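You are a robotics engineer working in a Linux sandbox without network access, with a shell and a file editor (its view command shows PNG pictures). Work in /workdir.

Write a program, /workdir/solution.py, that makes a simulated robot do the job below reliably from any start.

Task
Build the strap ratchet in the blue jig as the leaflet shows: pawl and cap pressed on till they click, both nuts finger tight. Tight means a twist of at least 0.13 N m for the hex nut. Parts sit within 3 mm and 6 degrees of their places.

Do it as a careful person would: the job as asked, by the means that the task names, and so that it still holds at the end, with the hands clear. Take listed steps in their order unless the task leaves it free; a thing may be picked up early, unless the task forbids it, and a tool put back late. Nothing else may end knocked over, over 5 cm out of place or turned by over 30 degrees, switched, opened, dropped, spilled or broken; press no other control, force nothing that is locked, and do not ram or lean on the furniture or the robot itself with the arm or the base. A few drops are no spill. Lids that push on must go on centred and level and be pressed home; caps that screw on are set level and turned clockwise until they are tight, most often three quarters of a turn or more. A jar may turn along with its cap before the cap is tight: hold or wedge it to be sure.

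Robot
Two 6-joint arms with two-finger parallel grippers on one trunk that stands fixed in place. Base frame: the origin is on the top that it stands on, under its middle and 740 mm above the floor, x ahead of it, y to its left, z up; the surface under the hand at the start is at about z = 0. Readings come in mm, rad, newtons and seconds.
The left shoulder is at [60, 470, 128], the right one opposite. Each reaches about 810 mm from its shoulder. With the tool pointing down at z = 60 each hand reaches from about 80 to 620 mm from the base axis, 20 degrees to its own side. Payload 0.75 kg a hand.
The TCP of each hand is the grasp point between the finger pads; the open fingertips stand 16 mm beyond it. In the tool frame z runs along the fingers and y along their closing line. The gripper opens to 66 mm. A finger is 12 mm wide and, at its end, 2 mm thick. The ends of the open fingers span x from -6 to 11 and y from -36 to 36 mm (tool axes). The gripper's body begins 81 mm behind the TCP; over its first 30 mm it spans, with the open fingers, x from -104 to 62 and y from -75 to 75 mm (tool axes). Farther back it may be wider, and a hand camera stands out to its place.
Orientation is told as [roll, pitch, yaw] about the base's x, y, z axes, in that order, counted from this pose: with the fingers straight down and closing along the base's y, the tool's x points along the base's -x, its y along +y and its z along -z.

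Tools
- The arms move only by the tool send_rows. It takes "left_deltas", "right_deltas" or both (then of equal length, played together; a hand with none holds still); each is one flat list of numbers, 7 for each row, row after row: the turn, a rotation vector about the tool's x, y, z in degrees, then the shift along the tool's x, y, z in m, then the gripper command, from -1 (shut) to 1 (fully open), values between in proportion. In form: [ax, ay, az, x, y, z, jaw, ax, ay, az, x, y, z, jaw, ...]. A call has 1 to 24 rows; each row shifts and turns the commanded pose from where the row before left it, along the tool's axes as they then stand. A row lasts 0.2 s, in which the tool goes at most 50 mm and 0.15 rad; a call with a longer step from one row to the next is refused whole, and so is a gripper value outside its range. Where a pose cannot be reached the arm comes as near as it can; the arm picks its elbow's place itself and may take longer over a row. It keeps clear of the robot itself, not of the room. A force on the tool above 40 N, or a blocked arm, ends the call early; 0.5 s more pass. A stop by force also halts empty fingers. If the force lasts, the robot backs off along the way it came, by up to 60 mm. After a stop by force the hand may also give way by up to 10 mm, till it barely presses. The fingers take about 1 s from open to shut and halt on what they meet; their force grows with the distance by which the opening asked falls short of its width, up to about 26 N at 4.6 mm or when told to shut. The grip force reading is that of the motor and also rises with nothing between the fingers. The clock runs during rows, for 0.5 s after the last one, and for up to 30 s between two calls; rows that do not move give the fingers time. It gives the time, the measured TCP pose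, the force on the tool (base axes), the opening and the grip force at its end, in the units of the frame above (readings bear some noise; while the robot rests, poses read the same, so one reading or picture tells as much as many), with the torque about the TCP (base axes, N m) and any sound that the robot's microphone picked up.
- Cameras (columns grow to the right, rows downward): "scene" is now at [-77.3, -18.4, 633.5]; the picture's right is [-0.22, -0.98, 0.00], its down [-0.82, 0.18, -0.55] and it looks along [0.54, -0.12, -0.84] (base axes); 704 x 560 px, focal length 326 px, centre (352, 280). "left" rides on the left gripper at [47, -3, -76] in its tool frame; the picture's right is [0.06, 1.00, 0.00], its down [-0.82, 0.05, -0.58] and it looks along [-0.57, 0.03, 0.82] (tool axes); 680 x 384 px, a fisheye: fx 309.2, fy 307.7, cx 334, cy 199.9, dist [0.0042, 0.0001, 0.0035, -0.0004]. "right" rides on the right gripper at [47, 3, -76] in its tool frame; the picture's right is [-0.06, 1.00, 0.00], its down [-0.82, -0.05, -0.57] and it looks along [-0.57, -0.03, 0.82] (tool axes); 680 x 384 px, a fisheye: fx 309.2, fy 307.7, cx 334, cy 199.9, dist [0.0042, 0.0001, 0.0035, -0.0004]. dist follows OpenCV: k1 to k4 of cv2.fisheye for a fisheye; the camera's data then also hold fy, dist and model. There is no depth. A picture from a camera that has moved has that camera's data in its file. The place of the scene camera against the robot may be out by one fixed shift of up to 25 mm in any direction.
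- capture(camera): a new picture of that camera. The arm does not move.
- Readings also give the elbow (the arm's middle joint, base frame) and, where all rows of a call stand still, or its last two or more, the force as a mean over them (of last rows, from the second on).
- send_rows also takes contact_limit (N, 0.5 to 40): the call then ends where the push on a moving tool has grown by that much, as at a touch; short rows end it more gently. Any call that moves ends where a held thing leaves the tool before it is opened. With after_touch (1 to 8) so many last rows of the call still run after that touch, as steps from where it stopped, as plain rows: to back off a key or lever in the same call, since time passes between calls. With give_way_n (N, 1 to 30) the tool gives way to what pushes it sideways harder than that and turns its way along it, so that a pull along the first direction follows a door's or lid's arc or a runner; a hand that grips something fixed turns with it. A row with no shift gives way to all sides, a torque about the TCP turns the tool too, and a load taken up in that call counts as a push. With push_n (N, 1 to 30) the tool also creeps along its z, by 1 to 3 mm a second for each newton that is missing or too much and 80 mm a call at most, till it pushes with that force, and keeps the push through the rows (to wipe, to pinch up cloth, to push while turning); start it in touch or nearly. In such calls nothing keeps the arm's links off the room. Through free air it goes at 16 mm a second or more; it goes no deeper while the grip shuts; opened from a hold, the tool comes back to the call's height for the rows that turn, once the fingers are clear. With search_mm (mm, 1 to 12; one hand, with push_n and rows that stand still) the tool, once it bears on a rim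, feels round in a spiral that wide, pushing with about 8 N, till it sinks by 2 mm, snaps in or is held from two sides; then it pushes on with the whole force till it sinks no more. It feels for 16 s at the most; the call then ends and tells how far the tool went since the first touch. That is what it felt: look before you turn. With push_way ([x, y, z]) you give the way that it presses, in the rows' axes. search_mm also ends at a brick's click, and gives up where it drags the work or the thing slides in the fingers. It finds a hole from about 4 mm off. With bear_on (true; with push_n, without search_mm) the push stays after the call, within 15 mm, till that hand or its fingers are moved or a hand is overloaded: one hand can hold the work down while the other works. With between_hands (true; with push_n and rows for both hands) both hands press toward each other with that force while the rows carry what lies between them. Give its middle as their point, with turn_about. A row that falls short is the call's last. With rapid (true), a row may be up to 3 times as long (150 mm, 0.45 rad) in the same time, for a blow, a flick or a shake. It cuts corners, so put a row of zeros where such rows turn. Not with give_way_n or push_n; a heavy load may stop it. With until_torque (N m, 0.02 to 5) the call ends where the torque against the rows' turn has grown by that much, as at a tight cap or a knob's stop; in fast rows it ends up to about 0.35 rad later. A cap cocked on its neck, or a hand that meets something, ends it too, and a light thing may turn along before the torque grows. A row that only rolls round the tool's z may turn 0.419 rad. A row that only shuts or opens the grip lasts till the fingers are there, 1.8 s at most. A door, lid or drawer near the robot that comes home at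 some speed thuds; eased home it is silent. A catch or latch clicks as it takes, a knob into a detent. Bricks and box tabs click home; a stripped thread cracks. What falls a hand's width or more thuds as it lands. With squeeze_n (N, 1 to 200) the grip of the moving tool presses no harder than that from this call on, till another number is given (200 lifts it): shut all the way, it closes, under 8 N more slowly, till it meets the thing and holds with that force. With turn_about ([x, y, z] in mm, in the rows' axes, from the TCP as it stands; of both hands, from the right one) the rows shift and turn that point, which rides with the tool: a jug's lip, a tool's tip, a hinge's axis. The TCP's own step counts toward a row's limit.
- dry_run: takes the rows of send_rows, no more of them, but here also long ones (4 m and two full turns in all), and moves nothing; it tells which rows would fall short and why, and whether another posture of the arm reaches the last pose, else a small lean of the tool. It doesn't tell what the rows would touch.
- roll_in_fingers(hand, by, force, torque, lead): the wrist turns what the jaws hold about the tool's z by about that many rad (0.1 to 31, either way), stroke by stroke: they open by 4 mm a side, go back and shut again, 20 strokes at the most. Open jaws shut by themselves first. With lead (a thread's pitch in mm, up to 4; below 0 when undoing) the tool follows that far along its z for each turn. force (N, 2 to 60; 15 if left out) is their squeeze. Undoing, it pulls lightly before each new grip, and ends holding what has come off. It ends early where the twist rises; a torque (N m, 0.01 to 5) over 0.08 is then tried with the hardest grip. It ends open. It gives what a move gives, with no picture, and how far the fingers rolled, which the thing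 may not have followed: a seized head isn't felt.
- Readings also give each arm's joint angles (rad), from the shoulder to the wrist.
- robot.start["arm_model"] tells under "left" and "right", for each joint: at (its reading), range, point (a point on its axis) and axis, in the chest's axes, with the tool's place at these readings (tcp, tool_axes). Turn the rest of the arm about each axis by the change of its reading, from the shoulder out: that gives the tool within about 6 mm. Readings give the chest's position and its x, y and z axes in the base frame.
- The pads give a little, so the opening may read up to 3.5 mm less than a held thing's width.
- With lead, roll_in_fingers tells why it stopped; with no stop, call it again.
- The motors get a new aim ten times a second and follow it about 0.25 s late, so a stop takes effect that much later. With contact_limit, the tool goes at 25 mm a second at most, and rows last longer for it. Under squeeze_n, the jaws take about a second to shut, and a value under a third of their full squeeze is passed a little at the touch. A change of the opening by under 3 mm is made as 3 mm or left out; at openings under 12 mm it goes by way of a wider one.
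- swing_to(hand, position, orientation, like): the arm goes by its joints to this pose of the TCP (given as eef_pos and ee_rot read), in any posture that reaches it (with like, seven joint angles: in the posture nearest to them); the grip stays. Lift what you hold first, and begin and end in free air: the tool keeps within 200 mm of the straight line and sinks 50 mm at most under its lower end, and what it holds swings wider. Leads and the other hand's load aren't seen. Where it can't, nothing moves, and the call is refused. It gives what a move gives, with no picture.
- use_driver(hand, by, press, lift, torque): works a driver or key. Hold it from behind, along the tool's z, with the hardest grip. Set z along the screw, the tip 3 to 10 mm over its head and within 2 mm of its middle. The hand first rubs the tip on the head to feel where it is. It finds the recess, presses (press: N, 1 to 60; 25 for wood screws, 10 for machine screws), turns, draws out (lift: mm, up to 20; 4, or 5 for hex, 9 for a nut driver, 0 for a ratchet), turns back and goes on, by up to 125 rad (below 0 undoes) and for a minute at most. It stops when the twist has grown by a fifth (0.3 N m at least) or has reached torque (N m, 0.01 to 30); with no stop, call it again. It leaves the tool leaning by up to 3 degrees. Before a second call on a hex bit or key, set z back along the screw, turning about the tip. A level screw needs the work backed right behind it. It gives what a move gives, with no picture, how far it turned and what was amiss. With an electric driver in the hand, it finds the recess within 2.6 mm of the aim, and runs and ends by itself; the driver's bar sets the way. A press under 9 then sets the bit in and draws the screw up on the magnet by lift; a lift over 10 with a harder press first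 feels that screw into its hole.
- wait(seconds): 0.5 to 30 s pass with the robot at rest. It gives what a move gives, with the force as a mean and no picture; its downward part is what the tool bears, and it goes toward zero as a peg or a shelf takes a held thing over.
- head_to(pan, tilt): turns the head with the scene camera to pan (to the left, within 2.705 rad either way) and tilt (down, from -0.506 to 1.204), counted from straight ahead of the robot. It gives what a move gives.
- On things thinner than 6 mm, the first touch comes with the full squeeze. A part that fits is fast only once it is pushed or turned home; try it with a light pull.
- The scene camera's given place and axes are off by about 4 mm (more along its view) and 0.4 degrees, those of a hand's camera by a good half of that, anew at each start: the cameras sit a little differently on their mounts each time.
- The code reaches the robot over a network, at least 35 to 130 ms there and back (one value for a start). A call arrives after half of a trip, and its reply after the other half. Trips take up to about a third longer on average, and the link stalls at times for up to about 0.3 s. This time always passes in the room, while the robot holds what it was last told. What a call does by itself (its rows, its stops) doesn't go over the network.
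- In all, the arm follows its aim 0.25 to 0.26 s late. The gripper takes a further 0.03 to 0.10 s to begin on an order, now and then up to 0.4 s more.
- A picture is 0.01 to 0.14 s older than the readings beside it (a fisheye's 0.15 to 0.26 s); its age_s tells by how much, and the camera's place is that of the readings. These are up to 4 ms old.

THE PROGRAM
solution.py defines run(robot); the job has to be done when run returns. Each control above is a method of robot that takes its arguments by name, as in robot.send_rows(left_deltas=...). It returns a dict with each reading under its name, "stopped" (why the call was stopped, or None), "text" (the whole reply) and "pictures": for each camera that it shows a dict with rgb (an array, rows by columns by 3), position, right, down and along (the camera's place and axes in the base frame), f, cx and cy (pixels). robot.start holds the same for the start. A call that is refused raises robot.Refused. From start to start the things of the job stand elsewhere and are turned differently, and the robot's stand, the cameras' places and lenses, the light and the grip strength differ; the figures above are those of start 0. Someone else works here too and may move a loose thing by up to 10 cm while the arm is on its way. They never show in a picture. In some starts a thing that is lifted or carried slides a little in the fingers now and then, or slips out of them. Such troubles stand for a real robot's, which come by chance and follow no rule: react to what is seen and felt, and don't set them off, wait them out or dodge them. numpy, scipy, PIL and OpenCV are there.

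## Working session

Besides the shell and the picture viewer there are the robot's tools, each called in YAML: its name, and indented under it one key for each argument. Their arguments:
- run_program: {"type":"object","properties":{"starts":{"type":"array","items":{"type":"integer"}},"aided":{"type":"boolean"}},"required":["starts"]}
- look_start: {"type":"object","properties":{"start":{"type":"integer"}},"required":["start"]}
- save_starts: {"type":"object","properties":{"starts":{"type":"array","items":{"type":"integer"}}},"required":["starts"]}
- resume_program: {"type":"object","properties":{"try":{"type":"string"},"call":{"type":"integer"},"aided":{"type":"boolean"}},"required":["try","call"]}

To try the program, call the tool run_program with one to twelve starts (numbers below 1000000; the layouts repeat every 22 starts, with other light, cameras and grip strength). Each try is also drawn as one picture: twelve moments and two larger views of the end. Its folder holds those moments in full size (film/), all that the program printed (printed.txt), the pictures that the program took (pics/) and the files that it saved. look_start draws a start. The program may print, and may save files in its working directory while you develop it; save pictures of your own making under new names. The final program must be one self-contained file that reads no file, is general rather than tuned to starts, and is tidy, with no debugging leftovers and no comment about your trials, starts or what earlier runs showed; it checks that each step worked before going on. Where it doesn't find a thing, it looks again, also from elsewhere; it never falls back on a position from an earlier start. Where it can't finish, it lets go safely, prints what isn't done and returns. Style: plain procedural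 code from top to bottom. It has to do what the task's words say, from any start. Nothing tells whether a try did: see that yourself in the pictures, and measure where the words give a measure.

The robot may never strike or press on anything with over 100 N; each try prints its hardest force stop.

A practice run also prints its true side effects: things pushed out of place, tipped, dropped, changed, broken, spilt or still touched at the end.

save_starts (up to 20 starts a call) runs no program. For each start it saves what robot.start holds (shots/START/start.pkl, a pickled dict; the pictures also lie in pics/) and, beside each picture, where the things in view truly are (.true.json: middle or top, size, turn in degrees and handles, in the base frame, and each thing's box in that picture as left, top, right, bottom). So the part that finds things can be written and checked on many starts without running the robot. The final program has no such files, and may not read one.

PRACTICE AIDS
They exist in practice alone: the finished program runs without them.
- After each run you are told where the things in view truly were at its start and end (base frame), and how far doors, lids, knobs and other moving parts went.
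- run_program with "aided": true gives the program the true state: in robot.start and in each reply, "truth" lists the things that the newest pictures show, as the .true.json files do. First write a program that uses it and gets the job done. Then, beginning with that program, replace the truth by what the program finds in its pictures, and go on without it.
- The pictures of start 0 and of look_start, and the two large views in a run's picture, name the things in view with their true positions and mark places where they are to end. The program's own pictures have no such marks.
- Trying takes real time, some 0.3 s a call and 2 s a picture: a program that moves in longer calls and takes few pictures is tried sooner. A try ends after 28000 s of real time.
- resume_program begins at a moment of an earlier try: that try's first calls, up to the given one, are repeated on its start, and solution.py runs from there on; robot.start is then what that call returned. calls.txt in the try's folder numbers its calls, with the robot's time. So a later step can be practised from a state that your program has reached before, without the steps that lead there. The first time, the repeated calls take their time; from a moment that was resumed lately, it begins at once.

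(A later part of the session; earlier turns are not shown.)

```bash
cd /workdir; cat src/d_look.py src/e_find.py
```

```text
# ---------------------------------------------------------------- measuring

def look(arm):
    """A new picture of the hand's camera, with the camera's pose and the fingers that hide a part of it."""
    time.sleep(0.15)
    picture = prepare(robot.capture(camera=arm.hand)["pictures"][arm.hand])
    return dict(picture, hand=arm.hand, joints=joints(arm, arm.told), eye=tool(arm) @ arm.mount,
                cover=fingers(inv(arm.mount), arm.opening))


def before_camera(picture, things):
    return picture["cover"] + [(part, inv(picture["eye"]) @ T) for part, T in things]


def measure(picture, part, T, doubt, others=(), reaches=(5, 3, 2), start=None):
    """Fits a part that is expected at T. Returns its pose, the covariance and the share of its edges found."""
    view = inv(picture["eye"])
    fit, covariance, found = refine(picture, part, view @ (T if start is None else start),
                                    before_camera(picture, others), view @ T, doubt, reaches)
    return picture["eye"] @ fit, covariance, found


def gradients(picture):
    """The products of the picture's slopes, from which the contrast across any direction follows."""
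    if "slopes" not in picture:
        soft = cv2.GaussianBlur(picture["tones"], (0, 0), 1.2)
        gx, gy = (cv2.Sobel(soft, cv2.CV_32F, *order) / 8 for order in ((1, 0), (0, 1)))
        picture["slopes"] = np.dstack([(gx * gx).sum(2), 2 * (gx * gy).sum(2), (gy * gy).sum(2)])
    return picture["slopes"]


def search(picture, part, guesses, reach, others=()):
    """Slides each guess over the picture by up to `reach` pixels. Returns scores and poses, the best first."""
    steps = np.arange(-reach, reach + 1, 2.0)
    slides = np.array(list(product(steps, steps)))
    cover, results = before_camera(picture, others), []
    for guess in guesses:
        T = inv(picture["eye"]) @ guess
        points, tangents = visible_edges(picture, part, T, cover)
        if len(points) < 8:
            continue
        some = np.linspace(0, len(points) - 1, min(len(points), 130 if reach else 900)).astype(int)
        uv, n, lengths = project_edges(picture, T, points[some], tangents[some])
        slopes = sample(gradients(picture), uv + slides[:, None])
        contrast = np.sqrt(np.einsum("ijk,jk->ij", slopes, np.c_[n[:, 0] ** 2, n.prod(1), n[:, 1] ** 2]).clip(0))
        scores = contrast / (contrast + 0.03) @ lengths / lengths.sum()
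        middle = apply(T, points.mean(0))
        ways = np.cross(unit(middle), [X, Y])
        rates = pixels(picture, middle + np.cross(ways, middle) * 1e-3) - pixels(picture, middle)
        turn = np.linalg.solve(rates.T * 1e3, slides[scores.argmax()]) @ ways
        results.append((scores.max(), picture["eye"] @ pose(turn=turn) @ T))
    return sorted(results, key=lambda result: -result[0])


def nearer(picture, T, middle, factor):
    """The pose with its point `middle` at another distance from the camera."""
    return moved(T, (apply(T, middle) - picture["eye"][:3, 3]) * (factor - 1))


# ---------------------------------------------------------------- calibration

def overview():
    """Finds the blue jig and the leaflet's page with the scene camera, to within some centimetres."""
    for pan, tilt in ((0, 1.0), (0.3, 0.9), (-0.3, 0.9)):
        robot.head_to(pan=pan, tilt=tilt)
        time.sleep(0.2)
        picture = prepare(robot.capture(camera="scene")["pictures"]["scene"])
        keep("scene", dict(picture, eye=camera_pose(picture)))  #D
        cell.jig = cell.jig_guess = jig_in_scene(picture)
        if cell.jig is not None:
            cell.furniture.append((LEAFLET, leaflet_in_scene(picture)))
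            return
    raise Trouble("the jig is not in sight")


def scene_values(picture, image, points):
    return sample(image, pixels(picture, apply(inv(camera_pose(picture)), points)))


def jig_in_scene(picture):
    grid = np.stack(np.meshgrid(np.arange(100, 560, 2.0), np.arange(-400, 400, 2.0), 12.0), -1)[:, :, 0]
    red, green, blue = np.moveaxis(scene_values(picture, picture["rgb"], grid).astype(float), -1, 0)
    count, labels = cv2.connectedComponents(((blue > 1.2 * red) & (blue > 1.05 * green)).astype(np.uint8))
    for k in range(1, count):
        middle, sides, angle = cv2.minAreaRect(grid[labels == k][:, :2].astype(np.float32))
        if 240 < max(sides) < 330 and 55 < min(sides) < 130:
            yaw = wrap(np.radians(angle + 90 * (sides[1] > sides[0])) + np.pi / 2, np.pi) - np.pi / 2
            return flat(*middle, 0, yaw) @ pose(-7 * X)
    return None


def leaflet_in_scene(picture):
    """The pose at which the page is white inside its border and not outside of it."""
    tones = cv2.GaussianBlur(picture["tones"], (0, 0), 1.5)
    paper = (tones[..., 0] - 2.5 * np.abs(tones[..., 1])).clip(0.3, 1.2)
    inner, outer = (loop(np.array([(-210, -97, 0), (210, -97, 0), (210, 37, 265), (-210, 37, 265)])
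                         + k * np.array([(1, 0.45, 0.9), (-1, 0.45, 0.9), (-1, -0.45, -0.9), (1, -0.45, -0.9)]))[::9, :3]
                    for k in (7, -7))
    places = np.array(list(product(range(420, 800, 6), range(-400, 400, 6), [0])))
    best = (-np.inf, None)
    for yaw in np.radians(np.arange(-114, -65, 3)):
        inside, outside = (scene_values(picture, paper, places[:, None] + apply(flat(0, 0, 0, yaw), points)).mean(1)
                           for points in (inner, outer))
        k = np.argmax(inside - outside)
        best = max(best, ((inside - outside)[k], flat(*places[k], yaw)), key=lambda result: result[0])
    return best[1]


def viewpoint(arm, point, yaw, distance, lean=0.0, aside=0.0, slant=0.3):
    """A tool pose from which the camera sees the point at this distance, `slant` rad off the tool's axis, swung
    toward the shoulder as far as the arm and the furniture ask; None if there is none."""
    R = Rotation.from_euler("xyz", (aside, -lean, yaw)).as_matrix() @ DOWN
    wish = pose(point - R @ (arm.mount[:3, 3] + distance * np.array([-np.sin(slant), 0, np.cos(slant)])), R)
    for swing in np.arange(0, 0.8, 0.1):
        T = raised(arm, about(point, swing * np.cross(unit((point - arm.shoulder) * [1, 1, 0]), Z)) @ wish, 150)
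        if strain(arm, T) < np.inf and leeway(arm, [T], 40)[0] > 30:
            return T
    return None


def bearing(arm, point):
    return np.arctan2(*(point - arm.shoulder)[1::-1])


def find_mount(arm, pictures):
    """Finds the camera's place on the gripper from the open fingertips."""
    tips, told, results = fingertips_shape(arm.opening), inv(arm.told_mount), []
    for picture in pictures:
        picture = dict(picture, eye=np.eye(4), cover=[])
        guess = search(picture, tips, [moved(told, k * Z) for k in (-6, -3, 0, 3, 6)], 22)[0][1]
        guess = pose(guess[:3, 3], told[:3, :3])
        fit, _, found = measure(picture, tips, told, spread(3.5, 0.003), reaches=(6, 4, 2), start=guess)
        results.append((found, six(inv(told) @ fit)))
    fit = np.median([fit for found, fit in results if found >= np.median([r[0] for r in results])], 0)
    arm.tip_mount = arm.mount = inv(told @ pose(fit[:3], fit[3:]))


def fit_arms():
    """Fits the joints' offsets, the cameras' mounts and the jig's pose to all the sightings of the jig."""
    doubts = np.r_[25, 25, 3, 0.1, np.tile([0.015] * 3 + [0.04] * 3 + [0.5] * 3 + [0.003] * 3, 2)]

    def unpack(u):
        v = u * doubts
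        cell.jig = flat(*(cell.jig_guess[:3, 3] + v[:3]), yaw_of(cell.jig_guess) + v[3])
        for arm, w in zip(arms.values(), v[4:].reshape(2, 12)):
            arm.offsets, arm.mount = w[:6], getattr(arm, "tip_mount", arm.told_mount) @ pose(w[6:9], w[9:])

    def misses(u):
        unpack(u)
        return np.concatenate([u] + [
            weight @ six(inv(forward(arms[hand], q + arms[hand].offsets) @ arms[hand].mount @ seen) @ cell.jig)
            for hand, q, seen, weight in cell.sightings])

    unpack(least_squares(misses, np.zeros(len(doubts)), loss="soft_l1", f_scale=2, ftol=1e-4).x)


def sight_jig(arm, picture, sure):
    """Adds the jig's pose in this picture to the sightings."""
    turns, factors = ((0,), (1,)) if sure else (np.arange(-3, 4) * 0.03, (0.93, 0.965, 1, 1.035, 1.07))
    fits = []
    for way in (0,) if cell.sightings else HALF_TURNS:
        guesses = [nearer(picture, cell.jig @ about(7 * X, (a + way) * Z), 15 * Z, k) for a in turns for k in factors]
        fits += [measure(picture, JIG, T, spread(20, 0.15), reaches=(7, 5, 3, 2))
                 for _, T in search(picture, JIG, guesses, 30 if sure else 64)[:3]]
    T, covariance, found = max(fits, key=lambda fit: fit[2], default=(None, None, 0))
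    say("sight", arm.hand, np.array([fit[2] for fit in fits])); keep("sight", picture)  #D
    if found > 0.6:
        if T[:3, 0] @ cell.jig_guess[:3, 0] < 0:
            cell.jig_guess = cell.jig_guess @ about(7 * X, np.pi * Z)
        weight = np.linalg.cholesky(np.linalg.inv(covariance + spread(0.5, 0.003))).T
        cell.sightings.append((arm.hand, joints(arm, arm.told), inv(picture["eye"]) @ T, weight))
        fit_arms()
    return found > 0.6


def calibrate(arm):
    """Looks at the jig from several sides to learn the arm's offsets."""
    pictures, seen = [], 0
    for yaw, lean, aside, distance in ((0, 0, 0, 290), (0.9, 0.2, 0, 240), (0.3, -0.15, 0.3, 220), (-0.9, 0.2, 0, 240),
                                       (-0.3, 0.5, -0.3, 220), (0, 0.1, 0, 200)):
        middle = apply(cell.jig, (7, 0, 15))
        T = viewpoint(arm, middle, bearing(arm, middle) / 2 + yaw, distance, lean, aside)
        if T is not None:
            travel(arm, T)
            pictures.append(look(arm))
            seen += sight_jig(arm, pictures[-1], seen > 1)
    if seen < 3:
        raise Trouble(f"the {arm.hand} camera does not find the jig")
    find_mount(arm, pictures)
    fit_arms()
    return pictures


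# ---------------------------------------------------------------- finding the parts

# The least and the most brightness, red over green and green over blue of a paint.
STEEL, BLACK = ((0.6, -0.2, -0.08), (9, 0.3, 0.3)), ((0, -0.2, -0.15), (1.05, 0.3, 0.3))
BRASS, ORANGE, RED = ((0.4, -0.1, 0.45), (9, 0.65, 2)), ((0.3, 0.7, 0.33), (9, 2, 2)), ((0.3, 0.55, -0.3), (9, 2, 0.33))
LYING = np.pi / 2

# Per part: its paint, the height and radii of its rings, the turns in which it looks different, and the tilts and
# spins with which it may rest when it does not stand. A part that could pass for a piece of another comes after it.
LOOKS = {
    "lower handle arm": (STEEL, 4, (11.45, 20), np.arange(36) * np.pi / 18, []),
    "lower frame plate": (BRASS, 4, (11.45, 21), np.arange(36) * np.pi / 18, []),
    "upper frame plate": (BRASS, 4, (11.45, 21), np.arange(36) * np.pi / 18, []),
    "upper handle arm": (STEEL, 4, (11.45, 20), np.arange(36) * np.pi / 18, []),
    "wheel": (STEEL, 4, (11.4, 23), np.arange(36) * np.pi / 36, []),
    "spool": (STEEL, 9.8, (15,), np.arange(8) * np.pi / 8, [(1.62, a) for a in np.arange(4) * np.pi / 4]),
    "grip": (ORANGE, 70, (6.2, 13.9), [0], [(LYING, 0), (1.4, 0)]),
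    "sleeve": (BRASS, 54, (6.3, 9.45), [0], [(LYING, 0), (1.35, 0)]),
    "pawl": (RED, 12.9, (3.1, 8.9), ANY_TURN, [(LYING, 1.72), (LYING, -0.95)]),
    "cap": (BLACK, 11, (15.35,), [0], [(0.45, 0), (LYING, 0)]),
    "nut": (STEEL, 12, (6, 10.2), ANY_TURN[:4], list(product((0.4, 0.75), (0, np.pi / 6))) + [(LYING, np.pi / 6)]),
}
TABLE = np.array([(x, y, 0) for x in range(0, 650, 30) for y in range(-630, 631, 30)
                  if np.hypot(x - 60, abs(y) - 470) < 680], float)
SKINS = {name: skin(part, 3) for name, part in SHAPES.items()}

# Where the parts lie on their stands.
STANDS = ((BOARD, [("wheel", flat(x, 0, 21, a)) for x in (-60, 40) for a in HALF_TURNS]),
          (REST, [("lower handle arm", flat(-57.5, 110, 21, 0)), ("lower frame plate", flat(50, 35, 21, np.pi)),
                  ("upper frame plate", flat(50, -40, 21, np.pi)), ("upper handle arm", flat(-57.5, -115, 21, 0))]))


def standing(without=None):
    """All that stands on the table, as pairs of shape and pose."""
    return (cell.furniture + [(cell.assembly, cell.jig)]
            + [(part.shape, part.pose) for part in cell.loose if part is not without])


def painted(tones, paint):
    colours = np.concatenate([tones[..., :1], tones[..., 1:] / (tones[..., :1] + 0.1)], -1)
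    return ((colours > paint[0]) & (colours < paint[1])).all(-1)


def from_above(picture):
    """The picture as a camera in its place would take it looking straight down: the rays, the tones and the edges,
    as vectors that turn twice as fast as the edges do."""
    if "above" not in picture:
        steps = np.arange(-340, 340) / 300
        rays = np.stack(np.meshgrid(steps, steps, -1.0), -1)[:, :, 0]
        uv = pixels(picture, rays @ picture["eye"][:3, :3])
        inside = in_picture(picture, uv) & (size(rays) < 1.55)
        crop = np.ix_(inside.any(1), inside.any(0))
        tones = sample(picture["tones"], uv[crop])
        gx, gy = (cv2.Sobel(tones, cv2.CV_32F, *order) / 8 for order in ((1, 0), (0, 1)))
        edges = np.array([(gx * gx - gy * gy).sum(2), 2 * (gx * gy).sum(2)])
        edges *= inside[crop] / (np.hypot(*edges) + (0.03 * (tones[..., 0] + 0.3)) ** 2)
        picture["above"] = rays[crop], tones, edges
    return picture["above"]


def best_spots(picture, scores, least, z):
    """The points at the height z where the scores, seen from above, have their peaks and nothing known stands."""
    eye, peaks = picture["eye"][:3, 3], (scores == cv2.dilate(scores, np.ones((21, 21)))) & (scores > least)
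    points = eye + from_above(picture)[0][peaks][np.argsort(-scores[peaks])] * (eye[2] - z)
    return points[~hidden(apply(inv(picture["eye"]), points), np.zeros(3), before_camera(picture, standing()))][:4]


def ring_spots(picture, radii, z):
    radii = np.array(radii) * 300 / (picture["eye"][2, 3] - z)
    x, y = np.meshgrid(*[np.arange(-int(radii.max()) - 3, int(radii.max()) + 4)] * 2)
    band = sum(np.exp(-((np.hypot(x, y) - r) / 1.2) ** 2) / r for r in radii)
    kernels = np.array([x * x - y * y, 2 * x * y]) * band / band.sum() / (x * x + y * y + 1e-6)
    scores = sum(cv2.filter2D(edges, -1, kernel) for edges, kernel in zip(from_above(picture)[2], kernels))
    return best_spots(picture, scores, 0.42, z)


def paint_spots(picture, paint):
    _, tones, edges = from_above(picture)
    share, detail, *common = (cv2.GaussianBlur(image.astype(np.float32), (0, 0), 2000 / picture["eye"][2, 3])
                              for image in (painted(tones, paint), np.hypot(*edges), *edges))
    return best_spots(picture, share * (detail - np.hypot(*common)), 0.03, 10)


def middle_of(part):
    return apply(part.pose, part.shape["middle"])


def lowest(name, T):
    return apply(T, SHAPES[name]["corners"])[:, 2].min()


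def fit_part(picture, name, T, things, tilt=0.005):
    """Fits a loose part from a rough pose, trying its turns. Returns the pose and the share of its edges found."""
    part, doubt = SHAPES[name], restate(spread(8, [tilt, tilt, 0.25]), pose(turn=T[:3, :3].T))
    best = measure(picture, part, T, doubt, things, (6, 4, 2))
    if name in ("spool", "wheel") and best[2] > 0.4:
        turned = search(picture, part, [best[0] @ pose(turn=k * np.pi / 14 * Z) for k in range(14)], 0, things)
        best = max([best] + [measure(picture, part, U, doubt, things, (4, 2)) for _, U in turned[:2]],
                   key=lambda fit: fit[2])
    return best[0], best[2]


def likeness(picture, name, T, found):
    """How well the picture shows the part at T, of whose edges that share was found."""
    part, points = SHAPES[name], apply(inv(picture["eye"]) @ T, SKINS[name])
    uv = pixels(picture, points)
    shown = in_picture(picture, uv) & ~hidden(points, np.zeros(3), picture["cover"])
    if shown.mean() < 0.6 or not painted(np.median(sample(picture["tones"], uv[shown]), 0), LOOKS[name][0]):
        return 0.0
    upper = dict(part, edges=part["edges"][part["edges"][:, 2] > 4.5])
    if len(upper["edges"]) and found > 0.6 and measure(picture, upper, T, spread(0.3, 0.003), reaches=(2,))[2] < 0.55:
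        return 0.0
    return found + 0.08 * ("lower" in name) - 0.2 * (1 - shown.mean())


def upright_finds(picture, name):
    """The score, name, pose and camera's place for each place where the picture may show the part standing."""
    (_, height, radii, turns, _), finds = LOOKS[name], []
    floor = 14 if height == 4 else 4
    for spot in ring_spots(picture, radii, floor + height):
        for _, T in search(picture, SHAPES[name], [flat(*spot[:2], floor, a) for a in turns], 0)[:1]:
            T, found = fit_part(picture, name, T, standing())
            finds.append((likeness(picture, name, T, found), name, levelled(T), picture["eye"][:3, 3]))
    return finds


def fallen_finds(picture, name, spots):
    """The same for the part lying or leaning at these spots."""
    part, eye, finds = SHAPES[name], picture["eye"][:3, 3], []
    turns = [pose(turn=Rotation.from_euler("ZYZ", (a, *stance)).as_matrix()) for a in ANY_TURN
             for stance in LOOKS[name][4]]
    for spot in spots:
        guesses = [pose((*spot[:2], -lowest(name, T @ pose(-part["middle"])))) @ T @ pose(-part["middle"]) for T in turns]
        for _, T in search(picture, part, guesses, int(150 * (part["middle"][2] + 12) / size(spot - eye)))[:4]:
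            T, found = fit_part(picture, name, T, standing(), 0.15)
            finds.append((likeness(picture, name, T, found) * (-12 < lowest(name, T) < 16), name, T, eye))
    return finds


def sort_out(finds, names, least):
    """The parts of these names that the finds show, each in a place of its own, and the names that are left."""
    parts, names = [], list(names)
    for score, name, T, eye in sorted(finds, key=lambda find: (list(LOOKS).index(find[1]), -find[0])):
        middle, others = apply(T, [SHAPES[name]["middle"]]), [(part.shape, part.pose) for part in cell.loose + parts]
        if name in names and score > least and clearance(middle, others) > 8 and not hidden(middle, eye, others)[0]:
            parts.append(SimpleNamespace(name=name, shape=SHAPES[name], pose=T))
            parts[-1].score = score  #D
            names.remove(name)
    return parts, names


def in_view(picture, points):
    """Which points of the table the picture shows from near and from steeply above."""
    local, cover = apply(inv(picture["eye"]), points), before_camera(picture, cell.furniture)
    seen = in_picture(picture, pixels(picture, local), 28) & (size(local) < min(1.3 * picture["eye"][2, 3], 450))
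    for aside in (-22 * X, 22 * X, 22 * Y):
        seen[seen] = ~hidden(local[seen] + aside, np.zeros(3), cover)
    return seen


def find_stands(pictures):
    """Finds the board and the rest from the parts that lie on them."""
    for stand, slots in STANDS:
        guesses = [levelled(part.pose @ inv(slot)) for part in cell.loose for name, slot in slots if name == part.name]
        if guesses:
            points = apply(guesses[0], skin(stand, 40))
            views = sorted(pictures, key=lambda picture: -in_view(picture, points).sum())[:3]
            fits = [[measure(picture, stand, T, spread([3, 3, 1], [0.002, 0.002, 0.02]), standing(), (6, 3))
                     for picture in views] for T in guesses]
            say("stand", np.array([sum(fit[2] for fit in some) for some in fits]))  #D
            T = max(max(fits, key=lambda some: sum(fit[2] for fit in some)), key=lambda fit: fit[2])[0]
            cell.stands.append((stand, flat(*T[:2, 3], 0, yaw_of(T))))


def list_views(lens):
    """The poses from which the hands can look down on the table, each with the points of it that it shows."""
    cell.views = []
    for arm, far, angle, turn in product(arms.values(), range(170, 600, 100), np.arange(-0.7, 1.8, 0.35), (0, 1.3, -1.3)):
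        heading = -arm.side * angle
        T = viewpoint(arm, apply(flat(*arm.shoulder[:2], 0, heading), far * X), heading + turn, 330, slant=0.2)
        if T is not None and passable(arm, T):
            seen = in_view(dict(lens, eye=T @ arm.mount, cover=fingers(inv(arm.mount), OPEN)), TABLE)
            cell.views.append(SimpleNamespace(hand=arm.hand, pose=T, seen=seen, worth=1.0))


def look_from(arm, T):
    use(arm)
    arm.jaw = OPEN
    travel(arm, T)
    return look(arm)


def look_at(point, distance, arm=None):
    """A picture of the point from near, taken with this arm if it can, else with the nearer one."""
    for arm in sorted(arms.values(), key=lambda each: (each is not arm, size(point - each.shoulder))):
        for turn in (0, 0.8, -0.8, 1.6, -1.6):
            T = viewpoint(arm, point, bearing(arm, point) + turn, distance, slant=0.25)
            if T is not None and passable(arm, T):
                return look_from(arm, T)
    return None


def sweep(names, unseen, pictures):
    """Adds to the pictures till the parts are found standing or the unseen points of the table have been seen.
    Returns the names of those not found."""
    finds, parts, missing, hand = [], [], names, None
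    for count in range(len(pictures) + 25):
        if count == len(pictures):
            view = max(cell.views, key=lambda view: (view.seen & unseen).sum() * view.worth * (1 + (view.hand == hand)))
            if (view.seen & unseen).sum() < 3:
                break
            hand, view.worth, unseen = view.hand, view.worth / 3, unseen & ~view.seen
            pictures.append(look_from(arms[hand], view.pose))
            keep("scan", pictures[-1])  #D
        unseen = unseen & ~in_view(pictures[count], TABLE)
        finds += [find for name in set(missing) for find in upright_finds(pictures[count], name)]
        parts, missing = sort_out(finds, names, 0.77)
        if not missing:
            break
    cell.loose += parts
    say("sweep", len(pictures), "unseen", unseen.sum(), "missing", missing, [(p.name[:7], round(p.score, 2)) for p in parts])  #D
    return missing


def find_fallen(name, pictures):
    """Takes a near look where the pictures may show the part lying or leaning. Returns whether it is found."""
    hints = [find for picture in pictures for find in fallen_finds(picture, name, paint_spots(picture, LOOKS[name][0]))]
    for hint in sort_out(hints, [name] * 5, 0.6)[0]:
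        picture = look_at(middle_of(hint), 190)
        finds = fallen_finds(picture, name, [middle_of(hint)]) + upright_finds(picture, name) if picture else []
        parts = sort_out(finds, [name], 0.66)[0]
        say("hint", name, "%.2f" % hint.score, middle_of(hint), "near", [(round(f[0], 2), round(57.3 * tilt_of(f[2]))) for f in finds]); picture and keep("hint", picture, name=name, T=(parts or [hint])[0].pose)  #D
        if parts:
            cell.loose += parts
            return True
    return False


def seek(names, near=None, pictures=()):
    """Finds the parts of these names: first round the point `near`, then all over the table."""
    pictures = list(pictures)
    for radius in (np.inf, np.inf) if near is None else (150, np.inf):
        names = sweep(names, size(TABLE - (0 if near is None else near * [1, 1, 0])) < radius, pictures)
        if not cell.stands:
            find_stands(pictures)
        names = [name for name in names if not (LOOKS[name][4] and find_fallen(name, pictures))]
        if not names:
            return
        pictures = []
    raise Trouble("not found: " + ", ".join(names))
```

```bash
cd /workdir; cat src/f_plan.py src/g_hand.py; sed -n 40,50p src/b_parts.py
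```

```text
# ---------------------------------------------------------------- choosing a grasp

LEANS = (0, 0.17, -0.17, 0.35, -0.35, 0.52, -0.52)
STEEP_LEANS = (0.7, -0.7, 0.85, -0.85, 1.0, -1.0)

# Per part: the point between the pads, the height of the fingertips, the width there and the tool's turns on the part.
GRASPS = {
    "spool": ((0, 0, 36), 24, 22, [a for a in ANY_TURN if abs(np.sin(a)) < 0.8]),
    "lower handle arm": ((115, 0, 28), 16, 12, [a for a in ANY_TURN if abs(np.sin(a)) > 0.9]),
    "wheel": ((0, 0, 2), -3.5, 48, [a + np.pi / 14 for a in np.arange(14) * np.pi / 7]),
    "lower frame plate": ((24, 0, 46), 34, 34, HALF_TURNS),
    "grip": ((0, 0, 30), 18, 28, ANY_TURN),
    "sleeve": ((0, 0, 28), 16, 19, ANY_TURN),
    "upper frame plate": ((46, 0, 2), -4, 37, HALF_TURNS),
    "upper handle arm": ((52, 0, 2), -4, 36, HALF_TURNS),
    "cap": ((0, 0, 7), 2.5, 31, ANY_TURN),
    "pawl": ((0, 0, 8.5), 4.5, 18, ANY_TURN),
    "nut": ((0, 0, 7), 2.5, 19, np.arange(6) * np.pi / 3),
}
PAD_X, TIP_Z = 3.8, 15.8


def grasp_pose(point, tips, turn, lean, pad=PAD_X):
    """The tool's pose that has the point between the pads and the lowest corner of the fingertips at this height."""
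    G = pose(point, turn * Z) @ pose(turn=-lean * Y) @ pose(turn=DOWN)
    beyond = (point[2] - tips - 5.2 * abs(np.sin(lean))) / np.cos(lean)
    return G @ pose((-pad, 0, (np.clip(beyond, 3, 7) if abs(lean) > 0.6 else beyond) - TIP_Z))


def passable(arm, T):
    """Whether the arm keeps clear of its own base and of the camera's pole round this pose."""
    if joints(arm, T)[2] < 2.3 and size(T[:2, 3]) > 200:
        return True
    T = moved(T, 4 * unit((arm.shoulder - T[:3, 3]) * [1, 1, 0]) - 5 * Z)
    over, there = (joints(arm, U) - arm.offsets for U in (raised(arm, T, 200), T))
    aims = [forward(arm, q) for q in [*np.linspace(joints(arm, arm.aim), over, 6)[1:], there]]
    return not any("fall short" in key for key in robot.dry_run(**rows_for(arm, arm.aim, aims)))


def room(T, opening, things, rise=60):
    """How far the gripper stays from the things on its way straight down to T."""
    points = apply(T, gripper_points(opening))
    if points[:, 2].min() < -4 or apply(T, BODY_SKIN)[:, 2].min() < 8:
        return 0
    return clearance(np.vstack([points + z * Z for z in np.linspace(0, rise, 4)]), things, 12)


def grasps(part, leans):
    """The tool's poses on the part."""
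    point, tips, _, turns = GRASPS[part.name]
    if tips < 0 and part.pose[2, 3] < 15:
        tips = -0.5
    pad = 0 if part.name == "nut" else PAD_X
    return np.array([grasp_pose(point, tips, turn, lean, pad) for turn, lean in product(turns, leans)])


def effort(arm, places, holds, rise):
    """How ill it suits the arm to come down on each of the places (rows) with each of the grasps (columns)."""
    T = np.array(places)[:, None] @ holds
    lean, cant = np.arccos(np.clip(-T[..., 2, 2], -1, 1)), np.abs(T[..., 2, 1])
    return strain(arm, T) + strain(arm, moved(T, rise * Z)) + np.where(lean < 1.1, 1.25 * lean + 3 * cant, np.inf)


def plan(part, places, rise, leans, dues=0.0):
    """The best way to take the part to one of the places, each with its due, from `rise` above: arm, grasp and
    place, or None."""
    holds, hands, width = grasps(part, leans), list(arms.values()), GRASPS[part.name][2]
    costs = np.array([effort(arm, [part.pose], holds, 35) + effort(arm, places, holds, rise)
                      + np.reshape(dues, (-1, 1)) for arm in hands])
    things, best, rooms = standing(part) + cell.stands, (np.inf, None), {}
    for h, p, g in zip(*np.unravel_index(np.argsort(costs, None), costs.shape)):
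        arm, P, G = hands[h], places[p], holds[g]
        if costs[h, p, g] >= best[0]:
            break
        if (h, g) not in rooms:
            gap = room(part.pose @ G, min(width + 12, OPEN), things)
            rooms[h, g] = gap if gap > 1 and passable(arm, part.pose @ G) else 0
        if rooms[h, g] and costs[h, p, g] + 6 / rooms[h, g] - 0.5 < best[0]:
            gap = min(rooms[h, g], 3 + room(P @ G, min(width + 8, OPEN), things, rise))
            if gap > 3 or gap == rooms[h, g]:
                if costs[h, p, g] + 6 / gap - 0.5 < best[0] and passable(arm, P @ G):
                    best = (costs[h, p, g] + 6 / gap - 0.5, (arm, G, P))
    return best[1]


def free_spots(part):
    """The poses in which the part can stand clear of everything on the table, each with a due for being near
    something or far away."""
    things, outline, spots, dues = standing(part) + cell.stands, skin(part.shape, 12), [], []
    for x, y in product(range(125, 520, 35), range(-420, 421, 35)):
        for yaw in ANY_TURN[::2] if clearance(np.array([(x, y, 5)]), things) > 20 else ():
            gap = clearance(apply(flat(x, y, 0, yaw), outline), things, 60)
            if gap > 18:
                spots.append(flat(x, y, 0, yaw))
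                dues.append(40 / gap + size((x, y, 0) - part.pose[:3, 3]) / 500)
    return np.array(spots), np.array(dues)


def plan_relay(part, places, rise, leans):
    """The best way to stand the part on a free spot of the table, from where it can go on to one of the places."""
    (spots, dues), holds = free_spots(part), grasps(SimpleNamespace(name=part.name, pose=np.eye(4)), leans)
    dues += np.min([(effort(arm, places, holds, rise).min(0) + effort(arm, spots, holds, 35)).min(1)
                    for arm in arms.values()], 0)
    some = np.argsort(dues)[:600]
    return plan(part, spots[some], 25, LEANS + STEEP_LEANS * int(tilt_of(part.pose) > 0.3), dues[some])


# ---------------------------------------------------------------- taking and setting down

def held_pose(arm):
    return tool(arm) @ arm.grasp


def see_part(picture, part):
    """Measures a loose part anew, from near. Returns whether it is there."""
    things, eye, middle, T = standing(part), picture["eye"][:3, 3], part.shape["middle"], part.pose
    for reach in (40, 10):
        for _, U in search(picture, part.shape, [T @ pose(turn=a * Z) for a in (0, -0.07, 0.07)], reach, things)[:1]:
            ray = apply(U, middle) - eye
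            turned = pose(turn=T[:3, :3]) @ pose(turn=yaw_of(inv(T) @ U) * Z)
            T = moved(turned, eye + ray * (middle_of(part) - eye)[2] / ray[2] - apply(turned, middle))
    (held, sure), (free, found) = (fit_part(picture, part.name, T, things, tilt) for tilt in (0.005, 0.15))
    say("seen", part.name, "found %.2f free %.2f tilt %.0f" % (sure, found, 57.3 * tilt_of(free)), six(inv(part.pose) @ held) * DEG); keep("seen " + part.name, picture, T=held, name=part.name)  #D
    if tilt_of(part.pose) < 0.01 and (found < sure + 0.1 or tilt_of(free) < 0.1):
        free, found = levelled(held), sure
    if found > 0.5:
        part.pose = free
    return found > 0.5


def see_around(picture, part):
    """Measures anew what stands next to the part."""
    for other in cell.loose:
        if other is not part and clearance(apply(part.pose, [GRASPS[part.name][0]]), [(other.shape, other.pose)], 60) < 60:
            T, found = fit_part(picture, other.name, other.pose, standing(other))
            if found > 0.7 and tilt_of(other.pose) < 0.01:
                other.pose = levelled(T)
    for k, (stand, T) in enumerate(cell.stands):
        T, _, found = measure(picture, stand, T, spread([3, 3, 2], [0.002, 0.002, 0.01]), standing(), (8, 5, 2))
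        if found > 0.6:
            cell.stands[k] = stand, levelled(T)


def see_held(arm, picture):
    """Measures how the part sits in the fingers."""
    T, pads, others = held_pose(arm), inv(arm.grasp) @ pose((PAD_X, 0, 10)), [(cell.assembly, cell.jig)]
    doubt = restate(spread([1.5, 0.7, 1.5], [0.02, 0.05, 0.04]), pads)
    best = measure(picture, arm.held.shape, T, doubt, others, (8, 5, 3, 2))
    if best[2] < 0.75:
        wide = restate(spread([3, 1, 3], [0.08, 0.15, 0.1]), pads)
        guesses = [T @ pads @ pose((0, 0, z), (a, b, 0)) @ inv(pads)
                   for z in (0, -4, 4) for a in (0, -0.08, 0.08) for b in (0, -0.08, 0.08, -0.16, 0.16)]
        fits = [measure(picture, arm.held.shape, T, wide, others, (8, 5, 3, 2), guess) for guess in guesses]
        best = max(fits + [best], key=lambda fit: fit[2] + 0.05 * (fit is best))
    say("  held found %.2f" % best[2], six(inv(T @ pads) @ best[0] @ pads) * DEG, "w", arm.opening); keep("hand " + arm.held.name, picture, T=best[0], name=arm.held.name)  #D
    arm.grasp = inv(tool(arm)) @ best[0]
    if best[2] < 0.4:
        raise Trouble(f"the {arm.held.name} does not sit in the fingers as it should")


def come_down(arm, T, point):
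    """Brings the tool's `point` down to where it lies at T, or till it bears on something."""
    glide(arm, raised(arm, T, tool(arm)[2, 3] - 12), moved(T, 8 * Z))
    free = max(lag(arm), 2)
    for _ in range(7):
        off = apply(tool(arm), point) - apply(T, point)
        say("   down", off, "lag %.1f" % lag(arm))  #D
        if off[2] < 1.2 and (size(off[:2]) < 1.2 or off[2] < -0.5) or lag(arm) > max(free + 6, 11):
            break
        steer(arm, moved(T, np.clip(off[2] - 4, 0, 5) * Z), point)
    return apply(tool(arm), point)[2] - apply(T, point)[2]


def take(arm, part, G):
    """Picks the part up with the grasp G. Returns False where a near look calls for another plan."""
    (point, _, width, _), before = GRASPS[part.name], part.pose
    top = apply(before, part.shape["corners"])[:, 2].max()
    picture = look_from(arm, raised(arm, before @ G, max((before @ G)[2, 3] + 55, top + 35)))
    cell.spot = middle_of(part)
    if not see_part(picture, part):
        cell.loose.remove(part)
        return False
    see_around(picture, part)
    T, change, arm.jaw = part.pose @ G, six(inv(before @ G) @ part.pose @ G), min(width + 12, OPEN)
    if size(change[:3]) > 15 or size(change[3:]) > 0.15 or room(T, arm.jaw, standing(part) + cell.stands) < 0.5:
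        return False
    short = come_down(arm, T, np.array([PAD_X, 0, 10]))
    if short < 4:
        set_jaw(arm, 0)
    say("closed", arm.opening, "short %.1f" % short)  #D
    if not -4.5 < arm.opening - width < 2.5:
        raise Trouble(f"the fingers missed the {part.name}")
    arm.grasp, arm.held = inv(tool(arm)) @ part.pose, part
    arm.grasp = moved(arm.grasp, -apply(arm.grasp, point)[1] * Y)
    cell.loose.remove(part)
    rise(arm, 35)
    see_held(arm, look(arm))
    return True


def above(arm, target):
    """How far the held part is above its target."""
    return held_pose(arm)[2, 3] - target[2, 3]


def lead(arm, target, up, gain=0.7):
    """One move of the held part toward the place `up` above its target."""
    steer(arm, moved(target, up * Z) @ inv(arm.grasp), arm.grasp[:3, 3], gain)
    status(arm, target, "   lead %.0f" % up)  #D


def sink(arm, target, to, step=3.0):
    """Lowers the held part till it is `to` above its target or bears on something. Returns whether it got there."""
    free = max(lag(arm), 2)
    while above(arm, target) > to:
        before = above(arm, target)
        depth = min(step, before - to + 2)
        if not shift(arm, -depth * Z, 8):
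            return False
        status(arm, target, "   sink")  #D
        if before - above(arm, target) > max(0.6 * depth, depth - 4):
            free = max(lag(arm), 2)
        elif lag(arm) - free > (2 if above(arm, target) < 1.5 else 4.5):
            return False
    return True


def let_go(arm):
    """Opens the fingers and lifts them clear of the part."""
    part, arm.held = arm.held, None
    part.pose = levelled(held_pose(arm))
    cell.spot = middle_of(part)
    shift(arm, max(lag(arm) - 4, 0) * Z, rest=0)
    set_jaw(arm, arm.opening + 10)
    rise(arm, max(apply(part.pose, part.shape["corners"])[:, 2].max() + 30 - tool(arm)[2, 3], 45))
    return part


def set_down(arm, spot):
    """Stands the held part on the table."""
    travel(arm, moved(spot, 16 * Z) @ inv(arm.grasp))
    see_held(arm, look(arm))
    lead(arm, spot, 9)
    sink(arm, spot, -8)
    cell.loose.append(let_go(arm))


def fetch(name, places, rise):
    """Takes a part of this name with a grasp that suits one of the places, if need be by way of the table.
    Returns the arm and the place."""
    leans = (0,) if name == "nut" else LEANS
    for _ in range(8):
        find_missing()
        parts = [part for part in cell.loose if part.name == name]
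        parts.sort(key=lambda part: size(middle_of(part) - places[0][:3, 3]))
        ways = ((part, planner, planner(part, places, rise, leans)) for planner in (plan, plan_relay)
                for turns in range(1 + (name in ("grip", "sleeve", "nut"))) for part in map(upended, parts, [turns] * 2))
        part, planner, way = next((found for found in ways if found[2]), (None, None, None))
        if not way:
            raise Trouble(f"no hand can get at the {name}")
        arm, G, place = way
        say("=====", name, planner.__name__, arm.hand, "from", middle_of(part).round(), "tilt %.0f" % (57.3 * tilt_of(part.pose)), "lean %.0f" % (180 - 57.3 * tilt_of(G)), "turn %.0f" % (57.3 * yaw_of(G @ pose(turn=DOWN))), "to", place[:3, 3].round(), joints(arm, place @ G))  #D
        if take(arm, part, G):
            if planner is plan:
                return arm, place
            set_down(arm, place)
    raise Trouble(f"the {name} cannot be taken")


def upended(part, turn_over):
    """The part; where it lies and both its ends are alike, with the other end counted as its top if that is asked."""
    if turn_over and tilt_of(part.pose) > 1.2:
        part.pose = part.pose @ about(part.shape["middle"], np.pi * X)
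    return part


def back_off(arm):
    """Gets the hand up and free. What it holds goes back on the table."""
    if not arm.held:
        set_jaw(arm, max(arm.opening + 10, 30))
    rise(arm, max(235 - tool(arm)[2, 3], 1))
    if arm.held:
        arm.held.pose, G = held_pose(arm), inv(arm.grasp)
        spots, dues = free_spots(arm.held)
        dues += effort(arm, spots, G[None], 25)[:, 0]
        set_down(arm, next((spots[k] for k in np.argsort(dues) if passable(arm, spots[k] @ G)
                            and room(spots[k] @ G, arm.opening + 10, standing() + cell.stands) > 3), spots[dues.argmin()]))
HANDLE_OUTLINE, FRAME_OUTLINE = link(20.1, 15.1, 115), link(21.05, 15.05, 100)
SHAPES = {
    "spool": spool_shape(),
    "lower handle arm": shape([prism(HANDLE_OUTLINE, 0, 4, holes=[circle(11.45)]),
                               prism(box(26.1, 61.3, -9, 9), 4, 7.4)] + stud(115, 93)),
    "wheel": wheel_shape(),
    "lower frame plate": shape([prism(FRAME_OUTLINE, 0, 4, holes=[circle(11.45)]),
                                prism(box(22, 25.8, -16.9, 16.9), 4, 57.8)] + stud(100, 76)),
    "grip": shape([prism(circle(13.9), 0, 70, holes=[circle(6.2)])]),
    "sleeve": shape([prism(circle(9.45), 0, 54, holes=[circle(6.3)])]),
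    "upper frame plate": shape([prism(FRAME_OUTLINE, 0, 4, holes=[circle(11.45), circle(6.45, 100)])]
```

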